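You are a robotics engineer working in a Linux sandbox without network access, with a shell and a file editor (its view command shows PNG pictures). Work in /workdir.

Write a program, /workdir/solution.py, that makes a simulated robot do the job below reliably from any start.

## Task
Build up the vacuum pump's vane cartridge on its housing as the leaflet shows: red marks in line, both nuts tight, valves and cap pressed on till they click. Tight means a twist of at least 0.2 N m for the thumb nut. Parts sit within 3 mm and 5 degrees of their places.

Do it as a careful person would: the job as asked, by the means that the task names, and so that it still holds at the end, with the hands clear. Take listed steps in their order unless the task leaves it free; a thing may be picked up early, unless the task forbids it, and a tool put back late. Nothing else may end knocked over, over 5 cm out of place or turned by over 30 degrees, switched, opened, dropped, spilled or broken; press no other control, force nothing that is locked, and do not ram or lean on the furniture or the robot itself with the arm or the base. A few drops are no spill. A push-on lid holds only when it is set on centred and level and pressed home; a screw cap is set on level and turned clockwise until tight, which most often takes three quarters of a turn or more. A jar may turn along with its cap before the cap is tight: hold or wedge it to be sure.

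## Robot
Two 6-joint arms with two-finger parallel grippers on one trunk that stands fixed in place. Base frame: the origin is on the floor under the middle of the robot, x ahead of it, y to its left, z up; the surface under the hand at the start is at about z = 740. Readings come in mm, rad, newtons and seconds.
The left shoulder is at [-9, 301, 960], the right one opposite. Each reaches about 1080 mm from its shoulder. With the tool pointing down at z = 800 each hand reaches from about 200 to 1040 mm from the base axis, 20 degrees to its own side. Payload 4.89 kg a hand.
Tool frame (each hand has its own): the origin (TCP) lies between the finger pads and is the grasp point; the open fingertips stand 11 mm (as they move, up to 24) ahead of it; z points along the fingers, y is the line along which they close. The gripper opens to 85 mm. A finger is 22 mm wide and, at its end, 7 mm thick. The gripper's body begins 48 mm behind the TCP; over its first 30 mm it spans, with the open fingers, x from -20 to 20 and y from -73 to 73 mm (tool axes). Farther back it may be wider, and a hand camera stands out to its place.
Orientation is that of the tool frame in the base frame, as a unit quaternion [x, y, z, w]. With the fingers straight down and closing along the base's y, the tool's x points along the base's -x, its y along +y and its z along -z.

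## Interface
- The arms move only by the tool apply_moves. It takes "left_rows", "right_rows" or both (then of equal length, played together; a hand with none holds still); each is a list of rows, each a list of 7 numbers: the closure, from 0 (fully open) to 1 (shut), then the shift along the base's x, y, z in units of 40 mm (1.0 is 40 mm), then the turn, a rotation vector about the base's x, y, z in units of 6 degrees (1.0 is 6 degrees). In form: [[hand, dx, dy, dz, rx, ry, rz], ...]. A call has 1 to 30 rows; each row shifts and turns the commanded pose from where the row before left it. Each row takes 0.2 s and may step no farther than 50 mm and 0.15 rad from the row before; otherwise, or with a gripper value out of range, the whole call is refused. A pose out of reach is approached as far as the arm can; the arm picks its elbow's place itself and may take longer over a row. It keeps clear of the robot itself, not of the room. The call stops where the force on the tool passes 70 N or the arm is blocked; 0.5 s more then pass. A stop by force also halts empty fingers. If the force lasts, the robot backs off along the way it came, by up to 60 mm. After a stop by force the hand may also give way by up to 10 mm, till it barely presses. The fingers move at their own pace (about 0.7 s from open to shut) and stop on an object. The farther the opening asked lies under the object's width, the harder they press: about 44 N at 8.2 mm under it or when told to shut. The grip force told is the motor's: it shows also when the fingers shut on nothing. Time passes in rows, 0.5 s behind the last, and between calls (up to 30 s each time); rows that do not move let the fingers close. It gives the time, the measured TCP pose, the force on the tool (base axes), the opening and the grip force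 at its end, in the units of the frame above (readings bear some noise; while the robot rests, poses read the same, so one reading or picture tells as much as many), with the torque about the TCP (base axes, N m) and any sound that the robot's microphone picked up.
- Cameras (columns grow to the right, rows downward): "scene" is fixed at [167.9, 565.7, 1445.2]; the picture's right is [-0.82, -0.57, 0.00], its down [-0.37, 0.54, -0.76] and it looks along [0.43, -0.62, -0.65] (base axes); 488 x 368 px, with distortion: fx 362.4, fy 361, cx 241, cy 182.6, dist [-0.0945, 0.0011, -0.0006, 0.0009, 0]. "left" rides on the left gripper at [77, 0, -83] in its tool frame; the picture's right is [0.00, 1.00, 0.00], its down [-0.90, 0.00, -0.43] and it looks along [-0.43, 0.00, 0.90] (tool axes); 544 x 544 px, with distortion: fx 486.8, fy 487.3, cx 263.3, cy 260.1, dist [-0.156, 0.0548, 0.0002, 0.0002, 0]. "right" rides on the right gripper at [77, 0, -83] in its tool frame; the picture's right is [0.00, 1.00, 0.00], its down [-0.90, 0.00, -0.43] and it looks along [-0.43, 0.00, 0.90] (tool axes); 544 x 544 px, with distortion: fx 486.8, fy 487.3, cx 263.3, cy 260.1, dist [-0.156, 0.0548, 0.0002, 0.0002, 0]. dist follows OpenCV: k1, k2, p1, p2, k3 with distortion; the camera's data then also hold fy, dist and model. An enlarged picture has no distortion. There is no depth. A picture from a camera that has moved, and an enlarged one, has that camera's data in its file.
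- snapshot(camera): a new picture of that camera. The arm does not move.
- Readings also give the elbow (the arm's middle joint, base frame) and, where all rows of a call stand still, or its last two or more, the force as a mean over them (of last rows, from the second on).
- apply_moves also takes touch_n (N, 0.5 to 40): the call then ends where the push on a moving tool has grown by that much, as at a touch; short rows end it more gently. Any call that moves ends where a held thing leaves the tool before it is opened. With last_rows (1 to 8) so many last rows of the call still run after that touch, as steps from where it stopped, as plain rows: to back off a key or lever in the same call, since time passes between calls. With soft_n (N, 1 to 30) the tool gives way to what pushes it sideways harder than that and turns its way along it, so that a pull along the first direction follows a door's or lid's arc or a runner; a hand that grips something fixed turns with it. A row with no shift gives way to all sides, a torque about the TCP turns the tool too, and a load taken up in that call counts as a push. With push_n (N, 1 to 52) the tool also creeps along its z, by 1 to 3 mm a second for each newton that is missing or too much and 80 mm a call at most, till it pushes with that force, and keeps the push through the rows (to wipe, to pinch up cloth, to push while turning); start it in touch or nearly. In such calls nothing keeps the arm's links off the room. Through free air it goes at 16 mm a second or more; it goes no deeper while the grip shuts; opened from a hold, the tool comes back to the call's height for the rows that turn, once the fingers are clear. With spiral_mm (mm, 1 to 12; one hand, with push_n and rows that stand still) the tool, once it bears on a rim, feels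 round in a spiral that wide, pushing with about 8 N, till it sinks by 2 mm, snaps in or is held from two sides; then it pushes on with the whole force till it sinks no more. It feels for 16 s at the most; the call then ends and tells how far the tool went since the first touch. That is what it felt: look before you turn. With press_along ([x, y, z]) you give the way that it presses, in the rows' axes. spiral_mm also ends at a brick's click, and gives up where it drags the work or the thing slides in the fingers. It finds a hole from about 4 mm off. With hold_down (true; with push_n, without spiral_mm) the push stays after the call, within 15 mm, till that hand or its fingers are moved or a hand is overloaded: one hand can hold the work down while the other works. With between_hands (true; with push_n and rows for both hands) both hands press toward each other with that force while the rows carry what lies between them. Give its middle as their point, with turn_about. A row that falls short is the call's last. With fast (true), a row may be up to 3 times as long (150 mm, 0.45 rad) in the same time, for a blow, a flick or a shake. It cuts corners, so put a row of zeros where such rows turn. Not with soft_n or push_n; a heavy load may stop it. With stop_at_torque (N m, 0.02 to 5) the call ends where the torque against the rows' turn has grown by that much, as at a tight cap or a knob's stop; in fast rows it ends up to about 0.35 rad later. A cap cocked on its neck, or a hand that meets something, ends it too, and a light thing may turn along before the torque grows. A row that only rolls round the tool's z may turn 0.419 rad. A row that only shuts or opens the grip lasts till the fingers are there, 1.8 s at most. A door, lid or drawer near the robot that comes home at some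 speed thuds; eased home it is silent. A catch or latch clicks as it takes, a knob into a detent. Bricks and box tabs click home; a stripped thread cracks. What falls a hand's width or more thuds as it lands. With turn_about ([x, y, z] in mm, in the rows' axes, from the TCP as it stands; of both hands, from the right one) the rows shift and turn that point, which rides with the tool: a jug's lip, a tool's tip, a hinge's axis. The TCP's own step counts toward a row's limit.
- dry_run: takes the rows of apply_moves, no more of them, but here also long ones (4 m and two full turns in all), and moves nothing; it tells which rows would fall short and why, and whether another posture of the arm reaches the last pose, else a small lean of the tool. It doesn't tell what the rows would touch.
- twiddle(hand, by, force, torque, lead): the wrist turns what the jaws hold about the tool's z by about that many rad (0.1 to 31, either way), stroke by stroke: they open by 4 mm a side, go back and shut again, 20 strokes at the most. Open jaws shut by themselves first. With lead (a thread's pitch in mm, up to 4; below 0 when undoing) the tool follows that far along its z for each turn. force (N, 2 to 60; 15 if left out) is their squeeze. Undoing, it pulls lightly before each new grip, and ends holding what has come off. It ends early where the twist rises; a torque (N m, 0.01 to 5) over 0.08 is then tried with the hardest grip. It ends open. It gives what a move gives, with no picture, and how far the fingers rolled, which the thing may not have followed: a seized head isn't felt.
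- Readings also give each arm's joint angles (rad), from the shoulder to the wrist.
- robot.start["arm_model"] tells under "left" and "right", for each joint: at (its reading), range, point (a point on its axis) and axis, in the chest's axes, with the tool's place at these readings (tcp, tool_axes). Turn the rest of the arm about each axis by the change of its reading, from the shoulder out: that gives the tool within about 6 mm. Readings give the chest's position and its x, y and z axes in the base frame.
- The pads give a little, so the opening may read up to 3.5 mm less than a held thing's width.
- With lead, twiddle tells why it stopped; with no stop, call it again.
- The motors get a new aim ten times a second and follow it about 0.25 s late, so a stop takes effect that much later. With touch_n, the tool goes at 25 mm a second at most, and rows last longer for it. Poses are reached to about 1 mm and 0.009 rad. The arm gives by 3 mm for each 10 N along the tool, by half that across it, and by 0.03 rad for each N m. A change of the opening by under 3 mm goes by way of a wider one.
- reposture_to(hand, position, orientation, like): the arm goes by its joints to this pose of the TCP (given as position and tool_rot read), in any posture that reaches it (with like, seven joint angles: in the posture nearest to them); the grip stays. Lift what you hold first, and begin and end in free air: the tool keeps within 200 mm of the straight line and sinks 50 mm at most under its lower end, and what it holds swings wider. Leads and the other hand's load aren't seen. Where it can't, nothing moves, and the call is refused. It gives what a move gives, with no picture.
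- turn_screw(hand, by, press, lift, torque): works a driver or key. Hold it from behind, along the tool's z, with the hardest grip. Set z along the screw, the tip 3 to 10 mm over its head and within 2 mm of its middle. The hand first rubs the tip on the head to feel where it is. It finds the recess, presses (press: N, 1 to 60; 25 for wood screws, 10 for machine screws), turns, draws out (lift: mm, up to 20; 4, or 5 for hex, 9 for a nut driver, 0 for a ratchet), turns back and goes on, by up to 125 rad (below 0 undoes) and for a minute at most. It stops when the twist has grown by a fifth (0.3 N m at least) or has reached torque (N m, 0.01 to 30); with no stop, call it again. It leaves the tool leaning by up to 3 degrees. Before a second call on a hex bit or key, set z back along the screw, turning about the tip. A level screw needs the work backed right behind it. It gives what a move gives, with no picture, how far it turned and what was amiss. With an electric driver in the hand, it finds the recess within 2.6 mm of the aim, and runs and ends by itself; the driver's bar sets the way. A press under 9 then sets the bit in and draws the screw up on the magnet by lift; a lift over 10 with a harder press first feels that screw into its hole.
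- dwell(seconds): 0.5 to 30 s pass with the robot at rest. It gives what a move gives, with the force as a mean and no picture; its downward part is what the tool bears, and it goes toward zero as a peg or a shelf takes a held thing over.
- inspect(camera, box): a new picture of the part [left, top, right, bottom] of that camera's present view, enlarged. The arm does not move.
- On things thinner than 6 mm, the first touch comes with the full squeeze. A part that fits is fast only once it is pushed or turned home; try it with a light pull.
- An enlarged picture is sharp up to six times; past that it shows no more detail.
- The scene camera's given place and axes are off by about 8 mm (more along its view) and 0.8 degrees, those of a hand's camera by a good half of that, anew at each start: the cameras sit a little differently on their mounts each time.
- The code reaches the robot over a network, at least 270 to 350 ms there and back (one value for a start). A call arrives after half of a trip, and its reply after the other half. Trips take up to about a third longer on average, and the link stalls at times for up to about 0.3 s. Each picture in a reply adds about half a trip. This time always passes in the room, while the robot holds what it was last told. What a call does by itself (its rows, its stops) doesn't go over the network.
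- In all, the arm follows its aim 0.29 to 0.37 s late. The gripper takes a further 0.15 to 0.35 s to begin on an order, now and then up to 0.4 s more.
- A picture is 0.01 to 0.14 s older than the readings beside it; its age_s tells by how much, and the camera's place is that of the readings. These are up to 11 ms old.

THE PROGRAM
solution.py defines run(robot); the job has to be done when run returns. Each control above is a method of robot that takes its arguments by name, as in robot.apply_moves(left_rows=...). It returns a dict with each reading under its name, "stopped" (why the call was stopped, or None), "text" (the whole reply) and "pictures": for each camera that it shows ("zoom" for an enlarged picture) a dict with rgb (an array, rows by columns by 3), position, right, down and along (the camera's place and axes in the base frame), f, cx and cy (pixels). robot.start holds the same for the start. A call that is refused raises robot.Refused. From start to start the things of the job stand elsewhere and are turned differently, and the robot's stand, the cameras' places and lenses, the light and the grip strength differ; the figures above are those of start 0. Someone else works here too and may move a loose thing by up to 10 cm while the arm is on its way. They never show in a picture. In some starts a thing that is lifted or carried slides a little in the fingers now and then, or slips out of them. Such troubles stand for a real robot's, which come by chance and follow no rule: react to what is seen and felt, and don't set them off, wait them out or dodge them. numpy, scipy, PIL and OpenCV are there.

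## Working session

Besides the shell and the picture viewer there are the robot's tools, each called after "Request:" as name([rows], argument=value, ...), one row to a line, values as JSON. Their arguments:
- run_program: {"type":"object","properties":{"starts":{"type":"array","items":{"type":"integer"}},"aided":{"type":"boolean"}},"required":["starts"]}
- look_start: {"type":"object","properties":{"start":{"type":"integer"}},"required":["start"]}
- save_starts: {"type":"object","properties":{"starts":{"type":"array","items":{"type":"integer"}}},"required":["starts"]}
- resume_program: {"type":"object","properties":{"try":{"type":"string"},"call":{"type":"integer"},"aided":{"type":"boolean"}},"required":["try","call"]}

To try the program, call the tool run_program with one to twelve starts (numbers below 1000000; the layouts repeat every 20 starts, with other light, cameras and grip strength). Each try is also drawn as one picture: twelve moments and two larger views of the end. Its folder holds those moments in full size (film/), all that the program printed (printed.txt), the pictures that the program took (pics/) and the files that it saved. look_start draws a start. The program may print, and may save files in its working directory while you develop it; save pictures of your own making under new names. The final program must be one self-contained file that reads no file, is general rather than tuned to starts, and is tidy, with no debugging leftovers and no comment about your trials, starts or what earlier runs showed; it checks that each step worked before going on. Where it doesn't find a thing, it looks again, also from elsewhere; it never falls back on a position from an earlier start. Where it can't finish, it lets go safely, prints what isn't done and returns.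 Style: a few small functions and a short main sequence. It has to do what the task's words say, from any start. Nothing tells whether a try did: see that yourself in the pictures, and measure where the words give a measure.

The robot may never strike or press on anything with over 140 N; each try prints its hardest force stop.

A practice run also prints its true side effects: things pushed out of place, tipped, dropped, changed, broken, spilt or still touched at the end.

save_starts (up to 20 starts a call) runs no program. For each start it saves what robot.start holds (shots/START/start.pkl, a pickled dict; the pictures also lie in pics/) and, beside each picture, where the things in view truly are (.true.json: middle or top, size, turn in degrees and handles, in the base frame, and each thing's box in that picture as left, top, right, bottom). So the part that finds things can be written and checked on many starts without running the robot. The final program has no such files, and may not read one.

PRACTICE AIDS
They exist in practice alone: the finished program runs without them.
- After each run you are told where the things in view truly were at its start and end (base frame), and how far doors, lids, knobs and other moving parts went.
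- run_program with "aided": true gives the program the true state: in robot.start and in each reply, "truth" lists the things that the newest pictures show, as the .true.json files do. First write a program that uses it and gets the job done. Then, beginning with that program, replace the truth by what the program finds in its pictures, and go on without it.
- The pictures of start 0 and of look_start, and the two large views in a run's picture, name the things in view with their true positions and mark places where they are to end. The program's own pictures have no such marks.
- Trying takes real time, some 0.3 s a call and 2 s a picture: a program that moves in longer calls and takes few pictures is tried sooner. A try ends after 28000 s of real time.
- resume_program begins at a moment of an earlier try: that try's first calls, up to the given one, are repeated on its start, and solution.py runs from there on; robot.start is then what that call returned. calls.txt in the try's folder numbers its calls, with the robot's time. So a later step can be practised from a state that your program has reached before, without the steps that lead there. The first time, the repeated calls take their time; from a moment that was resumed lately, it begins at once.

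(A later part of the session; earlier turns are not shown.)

View /tmp/a.png

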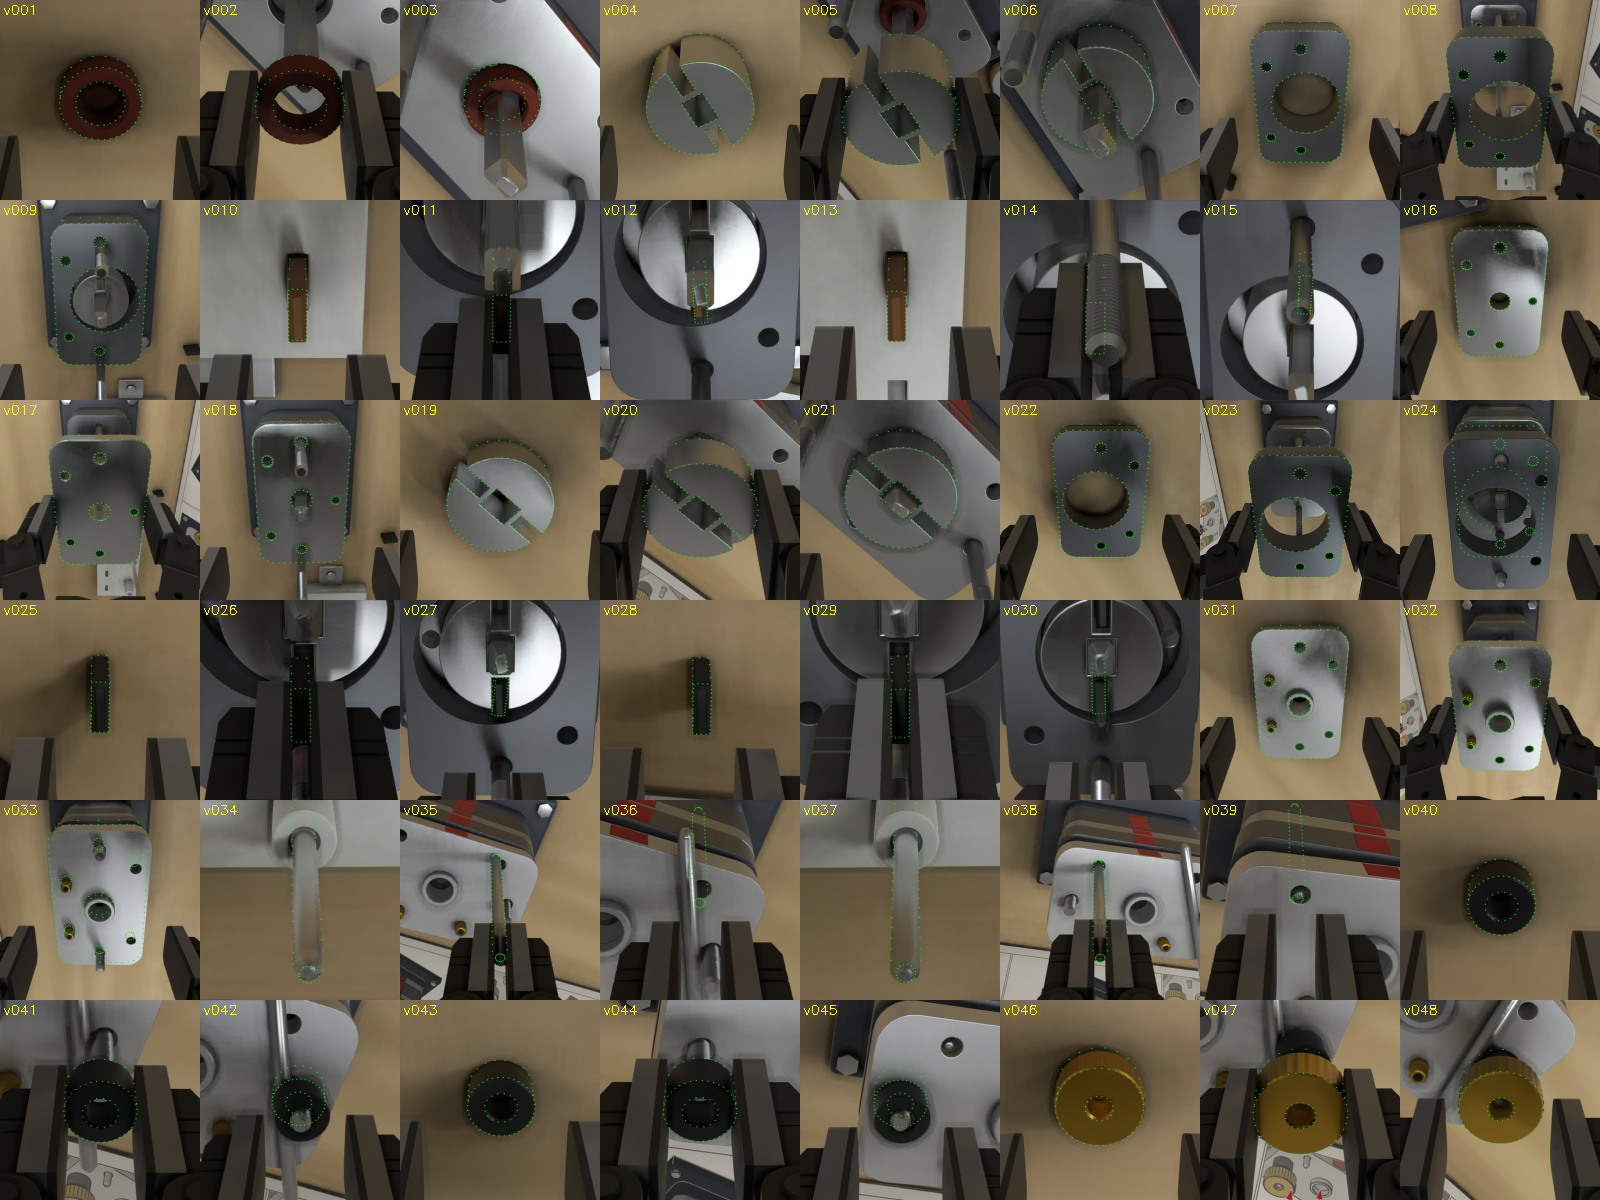

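```bash
cd /workdir && ls && wc -l src/*.py dev/*.py && cat build.sh && cat src/a_shapes.py
```

```text
build.sh
dev
pics
runs
shots
solution.py
src
start0
  233 src/a_shapes.py
  360 src/b_vision.py
  111 src/c_bench.py
  122 src/d_arm.py
  111 src/e_plan.py
  223 src/f_job.py
   34 dev/base.py
   56 dev/collect.py
   41 dev/debug.py
   69 dev/geo.py
   22 dev/lib.py
   14 dev/mont.py
   12 dev/prep.py
   24 dev/t_det.py
   17 dev/t_house.py
   24 dev/t_plan.py
 1473 total
#!/bin/sh
cd /workdir; cat src/*.py > solution.py; [ "$1" = final ] || cat dev/debug.py >> solution.py; python3 -c "exec(open('solution.py').read())"
"""Build up the vacuum pump's vane cartridge on its housing, in the order of the leaflet.

The hand cameras find the parts by colour and fit edge models to them.  Each part is picked
where the gripper has room, measured again in the fingers, set on under a force guard and then
looked at in its place.  Lengths are in mm, angles in degrees, poses are 4 x 4 matrices.
A part's frame has its origin in the middle of its underside, x along its long side.
"""
from dataclasses import dataclass
from functools import cache, cached_property

import cv2
import numpy as np
from scipy.spatial.transform import Rotation

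UP = np.array([0.0, 0.0, 1.0])


# ---------------------------------------------------------------- poses

def pose(x=0.0, y=0.0, z=0.0, yaw=0.0, pitch=0.0, roll=0.0):
    matrix = np.eye(4)
    matrix[:3, :3] = Rotation.from_euler("ZYX", [yaw, pitch, roll], degrees=True).as_matrix()
    matrix[:3, 3] = x, y, z
    return matrix


def inverse(matrix):
    return np.linalg.inv(matrix)


def apply(matrix, points):
    return np.asarray(points, float) @ matrix[:3, :3].T + matrix[:3, 3]


def nudged(matrix, shift, turn=(0.0, 0.0, 0.0)):
    """The pose shifted, and turned about its own origin, in the axes it is given in."""
    result = matrix.copy()
    result[:3, :3] = Rotation.from_rotvec(turn, degrees=True).as_matrix() @ matrix[:3, :3]
    result[:3, 3] += shift
    return result


def turn_between(start, end):
    return Rotation.from_matrix(end[:3, :3] @ start[:3, :3].T).as_rotvec(degrees=True)


def heading(matrix):
    """The turn about the vertical, read from the y axis, which stays level in all poses used."""
    return np.degrees(np.arctan2(-matrix[0, 1], matrix[1, 1]))


def wrap(angle, period=360.0):
    return (angle + period / 2) % period - period / 2


def apart(first, second):
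    return np.linalg.norm(first[:2, 3] - second[:2, 3])


# ---------------------------------------------------------------- shapes
# An edge sample is five vectors: its point, its tangent, the normals of the two faces that meet
# there, and a normal that makes it show as a crease (zero where it shows only as a silhouette).

def outline(a, b, r, count):
    """Points and outward normals round a rectangle of half sides a, b with corner radius r."""
    angles = np.radians(np.arange(0, 360, 2.0) + 1)
    normals = np.c_[np.cos(angles), np.sin(angles)]
    ring = np.sign(normals) * [a - r, b - r] + r * normals
    ring, normals = np.vstack([ring, ring[:1]]), np.vstack([normals, normals[:1]])
    run = np.r_[0, np.cumsum(np.linalg.norm(np.diff(ring, axis=0), axis=1))]
    stops = (np.arange(count) + 0.5) * run[-1] / count
    points, normals = (np.c_[np.interp(stops, run, v[:, 0]), np.interp(stops, run, v[:, 1]),
                             np.zeros(count)] for v in (ring, normals))
    return points, normals / np.linalg.norm(normals, axis=1, keepdims=True)


def samples(*vectors):
    return np.stack(np.broadcast_arrays(*vectors), axis=1).astype(float)


def rim(a, b, r, z, count, face=UP):
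    points, normals = outline(a, b, r, count)
    return samples(points + z * UP, np.cross(UP, normals), face, normals, face)


def mark(x, y, z, r, count=12, a=None, b=None, face=UP):
    """The edge of a round or oblong hole, seen only from the side that it opens to."""
    points, normals = outline(a or r, b or r, r, count)
    return samples(points + [x, y, z], np.cross(UP, normals), face, face, face)


def line(start, end, count, face=UP):
    start, end = np.array(start, float), np.array(end, float)
    points = start + np.outer((np.arange(count) + 0.5) / count, end - start)
    return samples(points, (end - start) / np.linalg.norm(end - start), face, face, face)


def sides(a, b, r, heights):
    """Upright lines that show where they form the silhouette."""
    facets = 4 if r < 1 else 36
    angles = np.arange(facets) * 2 * np.pi / facets
    left = np.c_[np.cos(angles), np.sin(angles), 0 * angles]
    right = np.roll(left, -1, axis=0)
    middle = (left + right) / np.linalg.norm(left + right, axis=1, keepdims=True)
    points = np.sign(middle) * [a - r, b - r, 0] + r * middle
    return np.vstack([samples(points + z * UP, UP, left, right, 0 * UP) for z in heights])


def prism(a, b, r, foot, top, count):
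    return np.vstack([rim(a, b, r, top, count), rim(a, b, r, foot, count // 2, -UP),
                      sides(a, b, r, np.linspace(foot, top, 5)[1:-1])])


def moved(edges, matrix):
    result = edges @ matrix[:3, :3].T
    result[:, 0] += matrix[:3, 3]
    return result


STUDS = [(-37.0, 0.0), (37.0, 0.0)]
DOWEL_HOLES = [(-26.0, -20.5), (26.0, -20.5)]
NIPPLES = [(-17.0, 19.0), (17.0, 19.0)]
STUD_TOP, SHAFT_TOP, HOUSING_HEIGHT, FLANGE_HEIGHT, RACK_HEIGHT = 87.2, 57.0, 40.0, 12.0, 16.0


def plate_edges(top, *more):
    holes = [mark(x, y, top, 3.05) for x, y in DOWEL_HOLES] + [mark(x, y, top, 3.3) for x, y in STUDS]
    return np.vstack([rim(47.9, 28.9, 11, top, 72), rim(47.9, 28.9, 11, 0, 24, -UP), *holes, *more])


def rotor_edges(top):
    body = prism(17.7, 17.7, 17.7, 0, top, 56)
    slots = [line((7.5 * sx, 2.5 * sy, top), (17 * sx, 2.5 * sy, top), 7) for sx in (-1, 1) for sy in (-1, 1)]
    return np.vstack([body[abs(body[:, 0, 1]) > 3], mark(0, 0, top, 0.2, 20, 5.55, 4.0), *slots])


@dataclass(eq=False)
class Kind:
    name: str
    colour: str
    size: tuple        # half length, half width, corner radius, height
    period: float      # the turn after which it looks the same; 0 for round parts
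    edges: np.ndarray
    count: int = 1
    bite: float = 6.0  # how far the fingertips reach down its sides

    @property
    def height(self):
        return self.size[3]


def round_kind(name, colour, r, height, chamfer, *more, **rest):
    edges = np.vstack([prism(r, r, r, 0.3, height - chamfer, 40), *more])
    return Kind(name, colour, (r, r, r, height), 0, edges, **rest)


def vane_kind(name, colour, height):
    return Kind(name, colour, (6.25, 1.95, 0.5, height), 180, prism(6.25, 1.95, 0.5, 0.6, height - 1.2, 32), 2)


PLATE = (48.0, 29.0, 11.0)
SEAL = round_kind("shaft seal", "red", 11, 8, 0.3, mark(0, 0, 7.3, 6.6, 24), bite=4.5)
TALL_ROTOR, SHORT_ROTOR = (Kind(name, "steel", (17.7, 17.7, 17.7, h), 180, rotor_edges(h), bite=11)
                           for name, h in (("tall rotor", 23.8), ("short rotor", 15.8)))
TALL_STATOR, SHORT_STATOR = (Kind(name, "steel", (*PLATE, h), 360, plate_edges(h, mark(0, 3.3, h, 22.1, 32)), bite=12)
                             for name, h in (("tall stator", 24.0), ("short stator", 16.0)))
TALL_VANE, SHORT_VANE = vane_kind("tall vane", "brown", 23.6), vane_kind("short vane", "black", 15.6)
MIDDLE_PLATE = Kind("middle plate", "steel", (*PLATE, 10.0), 360,
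                    plate_edges(10, mark(0, 0, 10, 6.8, 16), mark(0, 22, 10, 2.75)), bite=8)
COVER = Kind("end cover", "steel", (*PLATE, 12.0), 360,
             plate_edges(12, mark(0, 0, 17, 8.6, 12), mark(0, 0, 17, 6.8, 12),
                         *[mark(x, y, 18.3, 3) for x, y in NIPPLES]), bite=10)
DOWEL = Kind("dowel pin", "steel", (2.5, 2.5, 2.5, 84.0), 0,
             np.vstack([sides(2.5, 2.5, 2.5, np.linspace(4, 80, 20)), rim(1.6, 1.6, 1.6, 84, 16),
                        rim(1.6, 1.6, 1.6, 0, 16, -UP)]), 2, bite=10)
COLLAR = round_kind("spacer collar", "black", 8, 10, 0.3, mark(0, 0, 10, 3.9, 16), count=2, bite=7)
NUT = round_kind("thumb nut", "brass", 12.2, 15, 0.3, mark(0, 0, 15, 3.9, 16), count=2, bite=8)
CAP = round_kind("bearing cap", "blue", 12.1, 11.5, 0.9)
VALVE = round_kind("exhaust valve", "green", 7, 12, 0.9, count=2)

HOUSING = Kind("housing", "steel", (*PLATE, 0.0), 360,
               np.vstack([rim(48, 29, 11, 0, 96), mark(0, 0, 0, 11.65, 32),
                          *[mark(x, y, 0, 3.1, 16) for x, y in DOWEL_HOLES],
                          *[mark(x, y, STUD_TOP, 2.0) for x, y in STUDS],
                          *[moved(sides(2.85, 2.85, 2.85, np.linspace(5, 80, 12)), pose(x, y)) for x, y in STUDS]]))
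RACK = Kind("rack", "steel", (75.0, 34.0, 0.5, RACK_HEIGHT), 360,
            np.vstack([rim(75, 34, 0.5, RACK_HEIGHT, 96), *[mark(x, 18, 38, 6, 12) for x in (-36, 36)],
                       *[mark(x, -18, RACK_HEIGHT, 0.2, 12, 7, 2.5) for x in (-54, -18, 18, 54)]]))


@dataclass(eq=False)
class Part:
    kind: Kind
    pose: np.ndarray
    score: float = 1.0

    @property
    def size(self):
        return self.kind.size


@dataclass(eq=False)
class Solid:
    """Something to keep clear of: a rounded box that reaches down from its top without end."""
    pose: np.ndarray
    size: tuple


def post(frame, x, y, radius, height):
    return Solid(frame @ pose(x, y), (radius, radius, radius, height))


def distance_outside(size, points):
    """Signed distance in plan from a rounded rectangle."""
    a, b, r = size[:3]
    dx, dy = abs(points[..., 0]) - a + r, abs(points[..., 1]) - b + r
    return np.hypot(np.maximum(dx, 0), np.maximum(dy, 0)) + np.minimum(np.maximum(dx, dy), 0) - r


def distance_from(solid, points):
    local = apply(inverse(solid.pose), points)
    return np.maximum(distance_outside(solid.size, local), local[..., 2] - solid.size[3])


def surround(solid, margin, z, count=32):
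    a, b, r, _ = solid.size
    return apply(solid.pose, outline(a + margin, b + margin, max(r + margin, 0.1), count)[0] + z * UP)


def overlap(first, second):
    """Whether either one's middle lies in the other."""
    return any(distance_outside(one.size, apply(inverse(one.pose), other.pose[:3, 3])) < 1.5
               for one, other in ((first, second), (second, first)))
```

```bash
cd /workdir && cat src/b_vision.py
```

```text
# ---------------------------------------------------------------- pictures

class View:
    """One picture of a hand camera, without distortion, placed by that camera's calibration."""

    def __init__(self, picture, camera):
        self.camera, self.rgb = camera, picture["rgb"]
        self.given_f, self.centre = picture["f"], np.array([picture["cx"], picture["cy"]])
        if "dist" in picture:
            lens = np.array([[picture["f"], 0, picture["cx"]], [0, picture["fy"], picture["cy"]], [0, 0, 1]])
            pinhole = lens.copy()
            pinhole[1, 1] = picture["f"]
            self.rgb = cv2.undistort(self.rgb, lens, np.array(picture["dist"], float), None, pinhole)
        self.given = np.eye(4)
        self.given[:3, :3] = Rotation.from_matrix(
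            np.array([picture["right"], picture["down"], picture["along"]]).T).as_matrix()
        self.given[:3, 3] = picture["position"]
        self.smooth = cv2.GaussianBlur(np.sqrt(self.rgb.astype(np.float32) + 2), (0, 0), 0.8)

    @property
    def pose(self):
        return nudged(self.given, -self.camera.offset) @ self.camera.error

    @property
    def tool(self):
        return nudged(self.given, -self.camera.offset) @ inverse(MOUNT)

    @property
    def f(self):
        return self.given_f * self.camera.scale

    def project(self, points):
        local = apply(inverse(self.pose), points)
        return local[..., :2] / local[..., 2:] * self.f + self.centre

    def on_plane(self, pixels, z):
        place = self.pose
        rays = np.c_[(pixels - self.centre) / self.f, np.ones(len(pixels))] @ place[:3, :3].T
        return place[:3, 3] + rays * (z - place[2, 3]) / rays[:, 2:]

    def pixels_per_mm(self, point):
        return self.f / apply(inverse(self.pose), point)[2]

    def lookup(self, image, pixels):
        pixels = np.atleast_2d(pixels).astype(np.float32)
        return cv2.remap(image, pixels[..., 0], pixels[..., 1], cv2.INTER_LINEAR).reshape(
            pixels.shape[:-1] + image.shape[2:])

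    def share(self, mask, points):
        """The share of these points that falls on the mask."""
        return self.lookup(mask.astype(np.float32), self.project(points)[None]).mean()

    @cached_property
    def clear(self):
        """The pixels that neither the border nor the open fingers cover."""
        mask = np.zeros(self.rgb.shape[:2], np.uint8)
        mask[3:-3, 3:-3] = 1
        for side in (-1, 1):
            finger = [(x, side * y, z) for x in (-15, 15) for y in (38, 65) for z in (-35, 15)]
            corners = self.project(apply(self.tool, finger)).astype(np.int32)
            cv2.fillConvexPoly(mask, cv2.convexHull(corners), 0)
        return mask > 0

    @cached_property
    def tones(self):
        """Warmth, greenness and lightness, as logarithms."""
        r, g, b = cv2.split(np.log(cv2.GaussianBlur(self.rgb.astype(np.float32), (0, 0), 0.7) + 6))
        return np.dstack([r - b, g - (r + b) / 2, (r + g + b) / 3])

    @cached_property
    def light(self):
        return self.tones[..., 2].copy()

    @cached_property
    def colours(self):
        """Masks of the parts' colours, judged against the bench's wood round about."""
        tones = self.tones
        if self.camera.wood is None:
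            seen = tones[self.clear]
            self.camera.wood = np.median(seen[seen[:, 0] > np.percentile(seen[:, 0], 40)], axis=0)
        alike = (abs(tones[..., :2] - self.camera.wood[:2]) < [0.15, 0.05]).all(axis=2) & self.clear
        wood = mean = np.median(tones[alike], axis=0) if alike.sum() > 2000 else self.camera.wood
        for limit, spread in ((0.22, 8), (0.15, 3)):
            weight = (abs(tones - wood) < [limit, 0.07, 3 * limit]).all(axis=2, keepdims=True) * np.float32(1)
            sums = cv2.resize(np.dstack([tones * weight, weight]), (68, 68), interpolation=cv2.INTER_AREA)
            sums = cv2.GaussianBlur(sums, (0, 0), spread) + np.float32(1e-3 * np.r_[mean, 1])
            wood = cv2.resize(sums[..., :3] / sums[..., 3:], tones.shape[1::-1])
        warm, green, light = cv2.split(tones - wood)
        masks = {"green": (green > 0.15) & (warm < -0.05) & (light < 0.25),
                 "brass": (green > 0.07) & ((warm > 0.15) | ((light > 0.25) & (warm > -0.2))),
                 "red": (green < -0.14) & (warm > -0.1), "brown": (green < -0.04) & (warm > 0.1),
                 "blue": (warm < -0.7) & (green < 0.1) & (light > -1.3),
                 "steel": (warm < -0.2) & (warm > -0.75) & (abs(green) < 0.16) & (light > -1.1),
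                 "black": (light < -0.5) & (abs(green) < 0.14) & (warm < 0.2) & (warm > -0.75),
                 "wood": (abs(warm) < 0.18) & (abs(green) < 0.07) & (light > -0.55)}
        masks = {name: mask & self.clear for name, mask in masks.items()}
        wide = cv2.morphologyEx(masks["wood"].astype(np.uint8), cv2.MORPH_OPEN, np.ones((5, 5)))
        _, labels, stats, _ = cv2.connectedComponentsWithStats(wide)
        masks["wood"] = (wide > 0) & (stats[labels, cv2.CC_STAT_AREA] > 3000)
        return masks

    @cached_property
    def edge_field(self):
        """The edges' direction as a doubled angle, of length near 1 on an edge."""
        dx, dy = (cv2.Sobel(self.smooth, cv2.CV_32F, i, 1 - i, scale=1 / 8) for i in (1, 0))
        tensor = np.dstack([(dx * dx - dy * dy).sum(2), (2 * dx * dy).sum(2), (dx * dx + dy * dy).sum(2)])
        return tensor[..., :2] / (tensor[..., 2:] + 0.08)


MOUNT = pose(77, 0, -83, pitch=-25.5) @ pose(yaw=90)


class Camera:
    """What is learnt about a hand camera: its true mount and focal length, and the wood's colour."""

    def __init__(self):
        self.error, self.scale, self.wood = np.eye(4), 1.0, None
        self.offset, self.offsets = np.zeros(3), []

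    def view(self, picture, tool_position):
        view = View(picture, self)
        self.offsets.append((view.given @ inverse(MOUNT))[:3, 3] - tool_position)
        self.offset = np.median(self.offsets, axis=0)
        return view


# ---------------------------------------------------------------- fitting edge models

def showing(edges, eye):
    """Which samples show from the eye, or from each of several eyes."""
    first, second, crease = (eye @ edges[:, k].T - (edges[:, 0] * edges[:, k]).sum(1) for k in (2, 3, 4))
    return (first * second < 0) | (crease > 0)


def measure(view, edges, reach):
    """Look across each showing sample for the picture's edge.

    Gives the points, how their pixels move across the edge as they move, the edges' distances
    in pixels and their weights."""
    place = view.pose
    edges = edges[showing(edges, place[:3, 3])]
    pixels = view.project(edges[:, 0])
    along = view.project(edges[:, 0] + 0.1 * edges[:, 1]) - pixels
    along /= np.linalg.norm(along, axis=1, keepdims=True)
    across = along[:, ::-1] * [-1, 1]
    steps = np.arange(-np.ceil(reach) - 1, np.ceil(reach) + 1.1, 0.5)
    profile = sum(view.lookup(view.smooth, (pixels + k * along)[:, None] + across[:, None] * steps[:, None])
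                  for k in (-1.2, 0, 1.2)) / 3
    slope, steps = np.linalg.norm(profile[:, 2:] - profile[:, :-2], axis=2), steps[1:-1]
    peaks = (slope[:, 1:-1] >= slope[:, :-2]) & (slope[:, 1:-1] >= slope[:, 2:])
    best = (peaks * np.sqrt(slope[:, 1:-1]) * np.exp(-(steps[1:-1] / reach) ** 2)).argmax(1)
    rows = np.arange(len(best))
    before, peak, after = (slope[rows, best + k] for k in range(3))
    gaps = steps[best + 1] + np.clip(0.25 * (before - after) / np.minimum(before - 2 * peak + after, -1e-6), -1, 1)
    inside = ((pixels > reach + 2) & (pixels < len(view.rgb) - reach - 3)).all(1)
    weights = np.clip((peak - 0.1) / 0.3, 0, 1) * peaks[rows, best] * inside
    depth = (edges[:, 0] - place[:3, 3]) @ place[:3, 2]
    gradient = np.c_[across * view.f, -(across * (pixels - view.centre)).sum(1)] @ place[:3, :3].T
    return edges[:, 0], gradient / depth[:, None], gaps, weights


def solve(jacobian, gaps, weights, sigmas, done, spread):
    """A robust least-squares step; sigmas say how far each value may go from its first guess."""
    free = np.flatnonzero(sigmas)
    jacobian, stiffness, step = jacobian[:, free], np.asarray(sigmas, float)[free] ** -2, np.zeros(len(sigmas))
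    for k in (3, 2, 1.5, 1, 1, 1):
        weighted = jacobian.T * (weights / (1 + ((gaps - jacobian @ step[free]) / (k * spread)) ** 2) ** 2)
        step[free] = np.linalg.solve(weighted @ jacobian + np.diag(stiffness), weighted @ gaps - stiffness * done[free])
    return step


def motion_jacobian(points, gradient, frame):
    """How the samples' pixels move with a shift along, and a turn about, the frame's axes."""
    return np.c_[gradient @ frame[:3, :3], np.radians(np.cross(points - frame[:3, 3], gradient)) @ frame[:3, :3]]


def fit(views, kind, guess, sigmas, reach, axes=np.eye(4)):
    """Fit a part's pose to pictures; its score is the share of the model that lies on edges."""
    found, done, frame = guess, np.zeros(6), axes.copy()
    scale = views[0].pixels_per_mm(guess[:3, 3])
    near = max(1.0, 0.25 * scale)
    for pixels in np.geomspace(max(reach * scale, 2 * near), 2 * near, 5):
        frame[:3, 3] = found[:3, 3]
        points, gradient, gaps, weights = map(
            np.concatenate, zip(*[measure(view, moved(kind.edges, found), pixels) for view in views]))
        step = solve(motion_jacobian(points, gradient, frame), gaps, weights, sigmas, done, 0.4 * pixels)
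        done += step
        found = nudged(found, frame[:3, :3] @ step[:3], frame[:3, :3] @ step[3:])
    hits = [weights * np.exp(-(gaps / near) ** 2)
            for _, _, gaps, weights in (measure(view, moved(kind.edges, found), 2 * near) for view in views)]
    return Part(kind, found, np.concatenate(hits).mean())


def scan(view, edges, spots, yaws, step):
    """Try a model at all spots and yaws; gives each spot's best score and yaw."""
    place, spots = view.pose, np.asarray(spots)
    field = cv2.GaussianBlur(view.edge_field, (0, 0), max(0.6, 0.4 * step * view.pixels_per_mm(spots.mean(0))))
    origins = apply(inverse(place), spots).astype(np.float32)[:, None]
    scores = []
    for yaw in yaws:
        turned = moved(edges, pose(yaw=yaw))
        shown = showing(turned, place[:3, 3] - spots)
        turned, shown = turned[shown.any(0)], shown[:, shown.any(0)]
        points, tangents = (np.float32(turned[:, k] @ place[:3, :3]) for k in (0, 1))
        local = origins + points
        flat = local[..., :2] / local[..., 2:]
        dx, dy = np.moveaxis(tangents[:, :2] - flat * tangents[:, 2:], 2, 0)
        seen = view.lookup(field, flat * np.float32(view.f) + np.float32(view.centre))
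        match = (seen[..., 0] * (dy * dy - dx * dx) - seen[..., 1] * 2 * dx * dy) / (dx * dx + dy * dy + 1e-9)
        scores.append((match * shown).sum(1) / shown.sum(1))
    return np.max(scores, axis=0), np.asarray(yaws)[np.argmax(scores, axis=0)]


def guesses(view, kind, mask, z, limit):
    """The likeliest poses of a kind that stands at height z with its top on the mask."""
    a, b, r, height = kind.size
    step = np.clip(b / 7, 0.8, 3.5)
    scale = view.pixels_per_mm(view.on_plane(view.centre[None], z)[0])
    window, stride = int(max(3, 2 * b * scale)), max(1, int(step * scale))
    rows, columns = np.nonzero(cv2.blur(np.float32(mask), (window, window))[::stride, ::stride] > 0.27)
    if not 0 < len(rows) < 30000:
        return []
    spots = view.on_plane(np.c_[columns, rows] * stride, z + height) - height * UP
    edges, yaws = kind.edges, np.arange(0, 180, 12.0)
    if r == b:
        edges, yaws = prism(a, b, r, 0, height, 28), [0.0]
    elif b > 10:
        edges, yaws = rim(a, b, r, height, 36), np.arange(0, 180, 6.0)
    scores, yaws = scan(view, edges, spots, yaws, step)
    found = []
    while len(found) < limit and scores.max() > 0.22:
        best = scores.argmax()
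        found.append(pose(*spots[best], yaw=yaws[best]))
        scores[np.linalg.norm(spots - spots[best], axis=1) < max(b, 4)] = 0
    return found


def settle_guess(view, kind, guess):
    """Fit a kind that stands flat near a rough pose, trying each way round that it may stand."""
    starts = [guess]
    if kind.period == 360:
        starts.append(guess @ pose(yaw=180))
    elif kind.period and kind.size[2] == kind.size[1]:
        centre = fit([view], kind, guess, (3, 3, 0, 0, 0, 0), 2).pose[:3, 3]
        starts = [pose(*centre, yaw=scan(view, kind.edges, [centre], np.arange(0, 180, 4.0), 1)[1][0])]
    sigmas = (3, 3, 0, 0, 0, 10 if kind.period else 0)
    reach = np.clip(kind.size[1] / 8, 1.2, 3)
    return max((fit([view], kind, start, sigmas, reach) for start in starts), key=lambda part: part.score)


def identify(view, family, guess):
    """Which of a family of look-alikes fits best where the first one was guessed."""
    top = view.project(apply(guess, family[0].height * UP))[None]
    starts = [view.on_plane(top, guess[2, 3] + kind.height)[0] - kind.height * UP for kind in family]
    return max((settle_guess(view, kind, pose(*start, yaw=heading(guess))) for kind, start in zip(family, starts)),
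               key=lambda part: part.score)


def fringe(view, part, margin):
    """Pixels at a margin in mm round a part's silhouette, one for each direction."""
    pixels = view.project(np.vstack([surround(part, 0, z, 64) for z in (0, part.size[3])]))
    directions = outline(1, 1, 1, 24)[1][:, :2]
    reach = pixels @ directions.T
    scale = view.pixels_per_mm(part.pose[:3, 3])
    weights = np.exp((reach - reach.max(0)) / (0.3 * scale))
    return ((weights / weights.sum(0)).T @ pixels + directions * margin * scale)[None]


def looks_right(view, part):
    """Whether a part is in full view, of its own colour and stands out from what is round it."""
    kind, colour = part.kind, view.colours[part.kind.colour]
    face = surround(part, -min(2.0, kind.size[1] * 0.6), kind.height - 0.5)
    if view.share(view.clear, surround(part, 0, kind.height)) < 0.85 or view.share(colour, face) < 0.5:
        return False
    if kind.colour == "steel":
        return True
    inside, outside = fringe(view, part, -1.2), fringe(view, part, 2.5)
    if view.lookup(np.float32(colour), inside).mean() < (0.75 if kind.period else 0.5):
        return False
    if kind.colour == "black":
        contrast = view.lookup(view.light, outside) - view.lookup(view.light, inside)
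        return np.percentile(contrast, 15 if kind.period else 45) > 0.15
    return view.lookup(np.float32(colour), outside).mean() < 0.4


def silhouettes(view, solids, floor, grow):
    mask = np.zeros(view.rgb.shape[:2], np.uint8)
    for solid in solids:
        count = int(24 + solid.size[0])
        points = np.vstack([surround(solid, grow, z, count) for z in (0, solid.size[3] + grow)])
        points[:, 2] = np.maximum(points[:, 2], floor)
        points = points[apply(inverse(view.pose), points)[:, 2] > 20]
        if len(points):
            cv2.fillConvexPoly(mask, cv2.convexHull(np.int32(view.project(points).round())), 1)
    return mask > 0


def detect(view, family, z, free, limit=5):
    """All parts of a family of look-alikes that stand at height z on the free pixels."""
    mask = view.colours[family[0].colour] & free
    found = [identify(view, family, guess) for guess in guesses(view, family[0], mask, z, limit)]
    return strongest([part for part in found if part.score > 0.42 and looks_right(view, part)])


def strongest(parts):
    kept = []
    for part in sorted(parts, key=lambda part: -part.score):
        if not any(overlap(part, other) for other in kept):
            kept.append(part)
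    return kept


def refind(view, kind, guess, radius, turn=0.0):
    """Find a part again that stands within some way of a guess."""
    step = np.clip(kind.size[1] / 12, 0.7, 1.5)
    span = np.arange(-radius, radius + step, step)
    spots = guess[:3, 3] + np.array([(x, y, 0) for x in span for y in span])
    scores, yaws = scan(view, kind.edges, spots, heading(guess) + np.arange(-turn, turn + 1, 2.0), step)
    start = pose(*spots[scores.argmax()], yaw=yaws[scores.argmax()])
    return fit([view], kind, start, (3, 3, 0, 0, 0, 5 if kind.period else 0), 1.5 * step)


def housings(view, bench):
    """What may be the housing: a steel plate of its pattern on a dark flange."""
    found = []
    dark = view.colours["black"] | view.colours["blue"]
    wide = cv2.morphologyEx(np.uint8(dark), cv2.MORPH_OPEN, np.ones((5, 5)))
    near = cv2.distanceTransform(1 - wide, cv2.DIST_L2, 3) < 40
    for guess in guesses(view, HOUSING, view.colours["steel"] & near, bench + HOUSING_HEIGHT, 4):
        part = max((fit([view], HOUSING, guess @ pose(yaw=yaw), (4, 4, 8, 0, 0, 10), 4) for yaw in (0, 180)),
                   key=lambda part: part.score)
        part.score *= view.share(dark, surround(part, 10, FLANGE_HEIGHT - HOUSING_HEIGHT)) ** 0.5
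        found.append(part)
    return found


def calibrate(views, housing):
    """Fit one camera's mount and focal length, and the housing's pose, to views of the housing."""
    camera, done = views[0].camera, np.zeros(11)
    sigmas = np.array([8, 8, 8, 0.8, 0.8, 0.8, 0.6, 30, 30, 30, 10])
    seen = [fit([view], HOUSING, refind(view, HOUSING, housing, 18, 2).pose, (5, 5, 8, 1, 1, 2), 3).pose
            for view in views]
    for reach in (12, 8, 5, 4, 3, 3):
        blocks = []
        for view, own in zip(views, seen):
            points, gradient, gaps, weights = measure(view, moved(HOUSING.edges, own), reach)
            gaps += (gradient * (points - apply(housing @ inverse(own), points))).sum(1)
            depth = apply(inverse(view.pose), points)[:, 2]
            zoom = -0.01 * depth * (gradient @ view.pose[:3, 2])
            body = motion_jacobian(points, gradient, pose(*housing[:3, 3]))[:, [0, 1, 2, 5]]
            blocks.append((np.c_[-motion_jacobian(points, gradient, view.pose), zoom, body], gaps, weights))
        jacobian, gaps, weights = map(np.concatenate, zip(*blocks))
        step = solve(jacobian, gaps, weights * 0.2, sigmas, done, 0.35 * reach)
        done += step
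        camera.error = camera.error @ nudged(np.eye(4), step[:3], step[3:6])
        camera.scale *= 1 + step[6] / 100
        housing = nudged(housing, step[7:10], step[10] * UP)
        seen = [housing] * len(views)
    return fit(views, HOUSING, housing, np.zeros(6), 0)
```

```bash
cd /workdir && cat src/c_bench.py src/d_arm.py
```

```text
# ---------------------------------------------------------------- the bench

FAMILIES = [[SHORT_STATOR, TALL_STATOR, MIDDLE_PLATE, COVER], [TALL_ROTOR, SHORT_ROTOR],
            [NUT], [CAP], [SEAL], [VALVE], [TALL_VANE], [COLLAR], [SHORT_VANE]]
LEAFLET_HALF_WIDTH, LEAFLET_LENGTH, LEAFLET_LEAN = 209.0, 320.0, 60.0


def wood_at(views, points):
    """Which points of the bench any picture shows as bare wood."""
    return np.any([(view.lookup(np.float32(view.colours["wood"]), view.project(points)) > 0.5)
                   & (apply(inverse(view.pose), points)[..., 2] > 50) for view in views], axis=0)


def find_leaflet(views, floor):
    """The leaflet's foot: the edge of the wide gap in the wood behind the housing."""
    cells = np.dstack([*np.mgrid[-600:600:2.0, 0:400:2.0], np.zeros((600, 200))])
    wood = wood_at(views, apply(floor, cells))
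    feet = np.mgrid[-220:220:3.0, 70:220:2.0].reshape(2, -1).T

    def bare(yaw, margin):
        half = LEAFLET_HALF_WIDTH + margin
        border = [(x, -margin, 0) for x in np.linspace(-200, 200, 40)]
        border += [(side * half, y, 0) for side in (-1, 1) for y in range(10, 130, 10)]
        index = np.int32((feet[:, None] + apply(pose(yaw=yaw), border)[:, :2] + [600, 0]) / 2)
        return wood[index[..., 0], index[..., 1].clip(0, 199)].mean(1)

    yaws = np.arange(-15, 15.1, 1.0)
    scores = np.array([bare(yaw, 2) + bare(yaw, 7) - bare(yaw, -2) - bare(yaw, -7) for yaw in yaws])
    turn, foot = np.unravel_index(scores.argmax(), scores.shape)
    paper = floor @ pose(*feet[foot], yaw=yaws[turn], roll=LEAFLET_LEAN)
    return Solid(paper @ pose(0, LEAFLET_LENGTH / 2, -200), (LEAFLET_HALF_WIDTH, LEAFLET_LENGTH / 2, 0.5, 200))


def find_walls(views, z):
    """The walls stand where the wood ends, ahead of the robot and to its right."""
    cells = np.dstack([*np.mgrid[200:1400:4.0, -900:600:4.0], np.full((300, 375), z)])
    wood = wood_at(views, cells)
    back, right = cells[wood.sum(1) > 25, 0, 0].max(), cells[0, wood.sum(0) > 25, 1].min()
    return [Solid(pose(back + 100, 0, z), (100, 2000, 1, 2000)), Solid(pose(0, right - 100, z), (2000, 100, 1, 2000))]


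class Bench:
    """What is known of the bench: its fixtures, the loose parts, other things and what is built."""

    def __init__(self, housing, views):
        self.housing, self.z = housing, housing[2, 3] - HOUSING_HEIGHT
        self.floor = housing @ pose(z=-HOUSING_HEIGHT)
        self.flange = Solid(self.floor, (64, 44, 3, FLANGE_HEIGHT))
        self.leaflet, self.walls = find_leaflet(views, self.floor), find_walls(views, self.z)
        racks = [rack for view in views for rack in detect(view, [RACK], self.z, self.open_pixels(view, [self.leaflet]))]
        self.rack = max(racks, key=lambda rack: rack.score, default=None)
        self.parts, self.clutter, self.built = [], [], []

    def fixtures(self):
        """All that stands fast but the flange and the walls."""
        floor, rack = self.floor, self.rack.pose
        return [self.leaflet, self.rack, Solid(rack, (97, 11, 1, 6)), *[post(rack, x, 18, 7, 38) for x in (-36, 36)],
                Solid(floor, (*PLATE, HOUSING_HEIGHT)), Solid(self.housing, (5.1, 3.5, 1, SHAFT_TOP)),
                *[post(self.housing, x, y, 3, STUD_TOP) for x, y in STUDS],
                *[post(floor, x, y, 5.5, FLANGE_HEIGHT + 5) for x in (-56, 56) for y in (-36, 36)], *self.built]

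    def obstacles(self, but=None):
        loose = [thing for thing in self.parts + self.clutter if but is None or not overlap(thing, but)]
        return [*self.fixtures(), self.flange, *self.walls, *loose]

    def open_pixels(self, view, solids):
        """The pixels near bare wood that these solids do not cover."""
        reach = 45 * view.pixels_per_mm(view.on_plane(view.centre[None], self.z)[0])
        near = cv2.distanceTransform(np.uint8(~view.colours["wood"]), cv2.DIST_L2, 3) < reach
        return near & view.clear & ~silhouettes(view, solids + self.walls, self.z, 2)

    def in_view(self, view, thing):
        return (apply(inverse(view.pose), thing.pose[:3, 3])[2] > 50
                and view.share(view.clear, surround(thing, 0, min(thing.size[3], 24))) > 0.9)

    def observe(self, view):
        """Bring the loose things up to date with one picture."""
        racked = [part for part in self.parts if overlap(part, self.rack)]
        free = self.open_pixels(view, [*self.fixtures(), self.flange, *racked])
        found = []
        for family in FAMILIES:
            new = detect(view, family, self.z, free)
            if family[0].colour != "black":
                free &= ~silhouettes(view, new, self.z, 1.5)
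            found += [part for part in new if not any(overlap(part, solid) for solid in (self.flange, self.rack))]
        for part in self.parts:
            if part not in racked and self.in_view(view, part):
                part.score *= 0.85 * (view.share(view.colours["wood"], surround(part, -1, part.size[3])) < 0.5)
        self.parts = strongest(found + [part for part in self.parts if part.score > 0.25])
        self.note_clutter(view, free)

    def note_clutter(self, view, free):
        """Keep as an obstacle whatever else lies on the wood."""
        scale = view.pixels_per_mm(view.on_plane(view.centre[None], self.z)[0])
        rest = free & ~view.colours["wood"] & ~silhouettes(view, [*self.fixtures(), self.flange, *self.parts], self.z, 5)
        rest = cv2.morphologyEx(np.uint8(rest), cv2.MORPH_OPEN, np.ones((int(3 * scale) + 1,) * 2))
        self.clutter = [thing for thing in self.clutter if not self.in_view(view, thing)]
        for contour in cv2.findContours(rest, cv2.RETR_EXTERNAL, cv2.CHAIN_APPROX_SIMPLE)[0]:
            (x, y), (length, width), yaw = cv2.minAreaRect(np.float32(view.on_plane(contour[:, 0], self.z)[:, :2]))
            thing = Solid(pose(x, y, self.z, yaw), (length / 2, width / 2, 1, min(60, 1.5 * min(length, width))))
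            if max(length, width) < 120 and view.share(view.colours["wood"], surround(thing, 4, 0)) > 0.6:
                self.clutter.append(thing)

    def search_flange(self, view):
        """Look for small parts that stand on the housing's flange."""
        free = silhouettes(view, [self.flange], self.z, 8) & ~silhouettes(view, self.fixtures(), self.z, 0)
        for kind in (SHORT_VANE, TALL_VANE):
            found = detect(view, [kind], self.z + FLANGE_HEIGHT, free, 25)
            self.parts = strongest(self.parts + [part for part in found if overlap(part, self.flange)])


# ---------------------------------------------------------------- the arms

DOWN = pose(pitch=180)
FULL_OPENING = 85.3
WRIST_BACK, WRIST_INSET, WRIST_LINK, FOREARM_OFFSET, ARM_REACH = 242.0, 134.0, 100.0, 127.0, 822.0


def tip_ahead(opening):
    """How far the fingertips stand ahead of the TCP; they swing on links as they close."""
    return np.sqrt(57.5 ** 2 - (37 - (FULL_OPENING - opening) / 2) ** 2) - 33.3


def raised(matrix, height):
    return nudged(matrix, height * UP)


def aimed(point, distance, yaw, pitch, aside=0.0):
    """The tool pose from which the camera looks at a point."""
    return pose(*point, yaw, pitch) @ DOWN @ pose(pitch=-25.5) @ pose(0, aside, -distance, yaw=90) @ inverse(MOUNT)


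class Arm:
    def __init__(self, robot, side):
        self.robot, self.side, self.camera = robot, side, Camera()
        self.outward = 1 if side == "left" else -1
        self.base = np.add(robot.start["arm_model"][side]["point"][0], robot.start["chest position"])
        self.rest = pose(450, 370 * self.outward, 1080) @ DOWN
        self.opening, self.housing = FULL_OPENING, None
        self.note(robot.start)

    def note(self, reply):
        self.tool = pose(*reply[self.side + "_position"])
        self.tool[:3, :3] = Rotation.from_quat(reply[self.side + "_tool_rot"]).as_matrix()
        self.width, self.force = reply[self.side + "_width"], np.array(reply[self.side + "_wrist_force"])
        return reply

    def wrist(self, tool):
        """The wrist's centre, and the level direction in which the arm then points."""
        centre = apply(tool, -WRIST_BACK * UP)
        x, y, _ = centre - self.base
        angle = np.arctan2(y, x) + self.outward * np.arcsin(min(1, WRIST_INSET / np.hypot(x, y)))
        return centre, np.array([np.cos(angle), np.sin(angle), 0])

    def twist(self, tool):
        """How far the last joint is turned from its middle."""
        _, (x, y, _) = self.wrist(tool)
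        return wrap(heading(tool) - np.degrees(np.arctan2(y, x)))

    def reaches(self, tool):
        centre, ahead = self.wrist(tool)
        span = np.hypot((centre - self.base) @ ahead - WRIST_LINK, centre[2] - self.base[2])
        return 140 < span < ARM_REACH and abs(self.twist(tool)) < 160

    def joints(self, tool):
        """The middles of the three housings at the end of the forearm."""
        centre, ahead = self.wrist(tool)
        inner = centre - WRIST_LINK * ahead
        return np.array([centre, inner, inner + self.outward * FOREARM_OFFSET * np.cross(UP, ahead)])

    def rows(self, start, end, pace):
        """Rows along a straight line, turning the way round that the wrist can go."""
        turn = self.twist(end) - self.twist(start)
        turn += wrap(heading(end) - heading(start) - turn)
        lean = turn_between(start, pose(yaw=-turn) @ end)
        shift = end[:3, 3] - start[:3, 3]
        count = int(max(np.linalg.norm(shift) / pace, (abs(turn) + np.linalg.norm(lean)) / 8)) + 1
        poses = [pose(yaw=turn * k / count) @ nudged(start, 0, lean * k / count) for k in range(count + 1)]
        return [[*shift / count / 40, *turn_between(a, b) / 6] for a, b in zip(poses, poses[1:])]

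    def play(self, rows, **options):
        rows = [[float(v) for v in (1 - self.opening / FULL_OPENING, *row)] for row in rows]
        for first in range(0, len(rows), 30):
            reply = self.note(self.robot.apply_moves(**{self.side + "_rows": rows[first:first + 30]}, **options))
            if reply["stopped"]:
                break
        return reply

    def move(self, *poses, pace=45.0, **options):
        """Go through poses, with a pause at each corner so that it is not cut."""
        rows = []
        for start, end in zip((self.tool, *poses), poses):
            if not rows or not np.allclose(start, end, atol=0.01):
                rows += [[0] * 6] * bool(rows) + self.rows(start, end, pace)
        return self.play(rows, **options)

    def lower(self, depth, touch):
        """Go straight down till the depth is reached or the push has grown by touch newtons."""
        count = int(depth / 5) + 1
        return self.play([[0, 0, -depth / count / 40, 0, 0, 0]] * count, touch_n=touch)

    def grip(self, opening):
        self.opening = float(np.clip(opening, 0, FULL_OPENING))
        return self.play([[0] * 6])

    def pause(self):
        return self.note(self.robot.dwell(seconds=0.5))

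    def settle(self, tool, point, tolerance=0.35):
        """Correct the pose till a point of the tool's frame stands over its place."""
        for _ in range(4):
            self.pause()
            error = apply(tool, point) - apply(self.tool, point)
            turn = turn_between(self.tool, tool)
            if np.hypot(*error[:2]) < tolerance and np.linalg.norm(turn) < 0.6:
                break
            self.move(tool if np.linalg.norm(turn) > 0.4 else nudged(self.tool, error))

    def snapshot(self):
        return self.camera.view(self.robot.snapshot(camera=self.side)["pictures"][self.side], self.tool[:3, 3])

    def close_up(self, point, radius):
        """An enlarged picture of what lies within a radius of a point."""
        lens = self.robot.start["pictures"][self.side]
        local = apply(inverse(self.tool @ MOUNT @ self.camera.error), point)
        flat = local[:2] / local[2]
        half = np.clip(lens["f"] * radius / local[2], 46, 270)
        middle = flat * (1 + lens["dist"][0] * flat @ flat) * lens["f"] + [lens["cx"], lens["cy"]]
        middle = np.clip(middle, half, len(lens["rgb"]) - half)
        reply = self.robot.inspect(camera=self.side, box=[float(v) for v in (*middle - half, *middle + half)])
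        return self.camera.view(reply["pictures"]["zoom"], self.tool[:3, 3])
```

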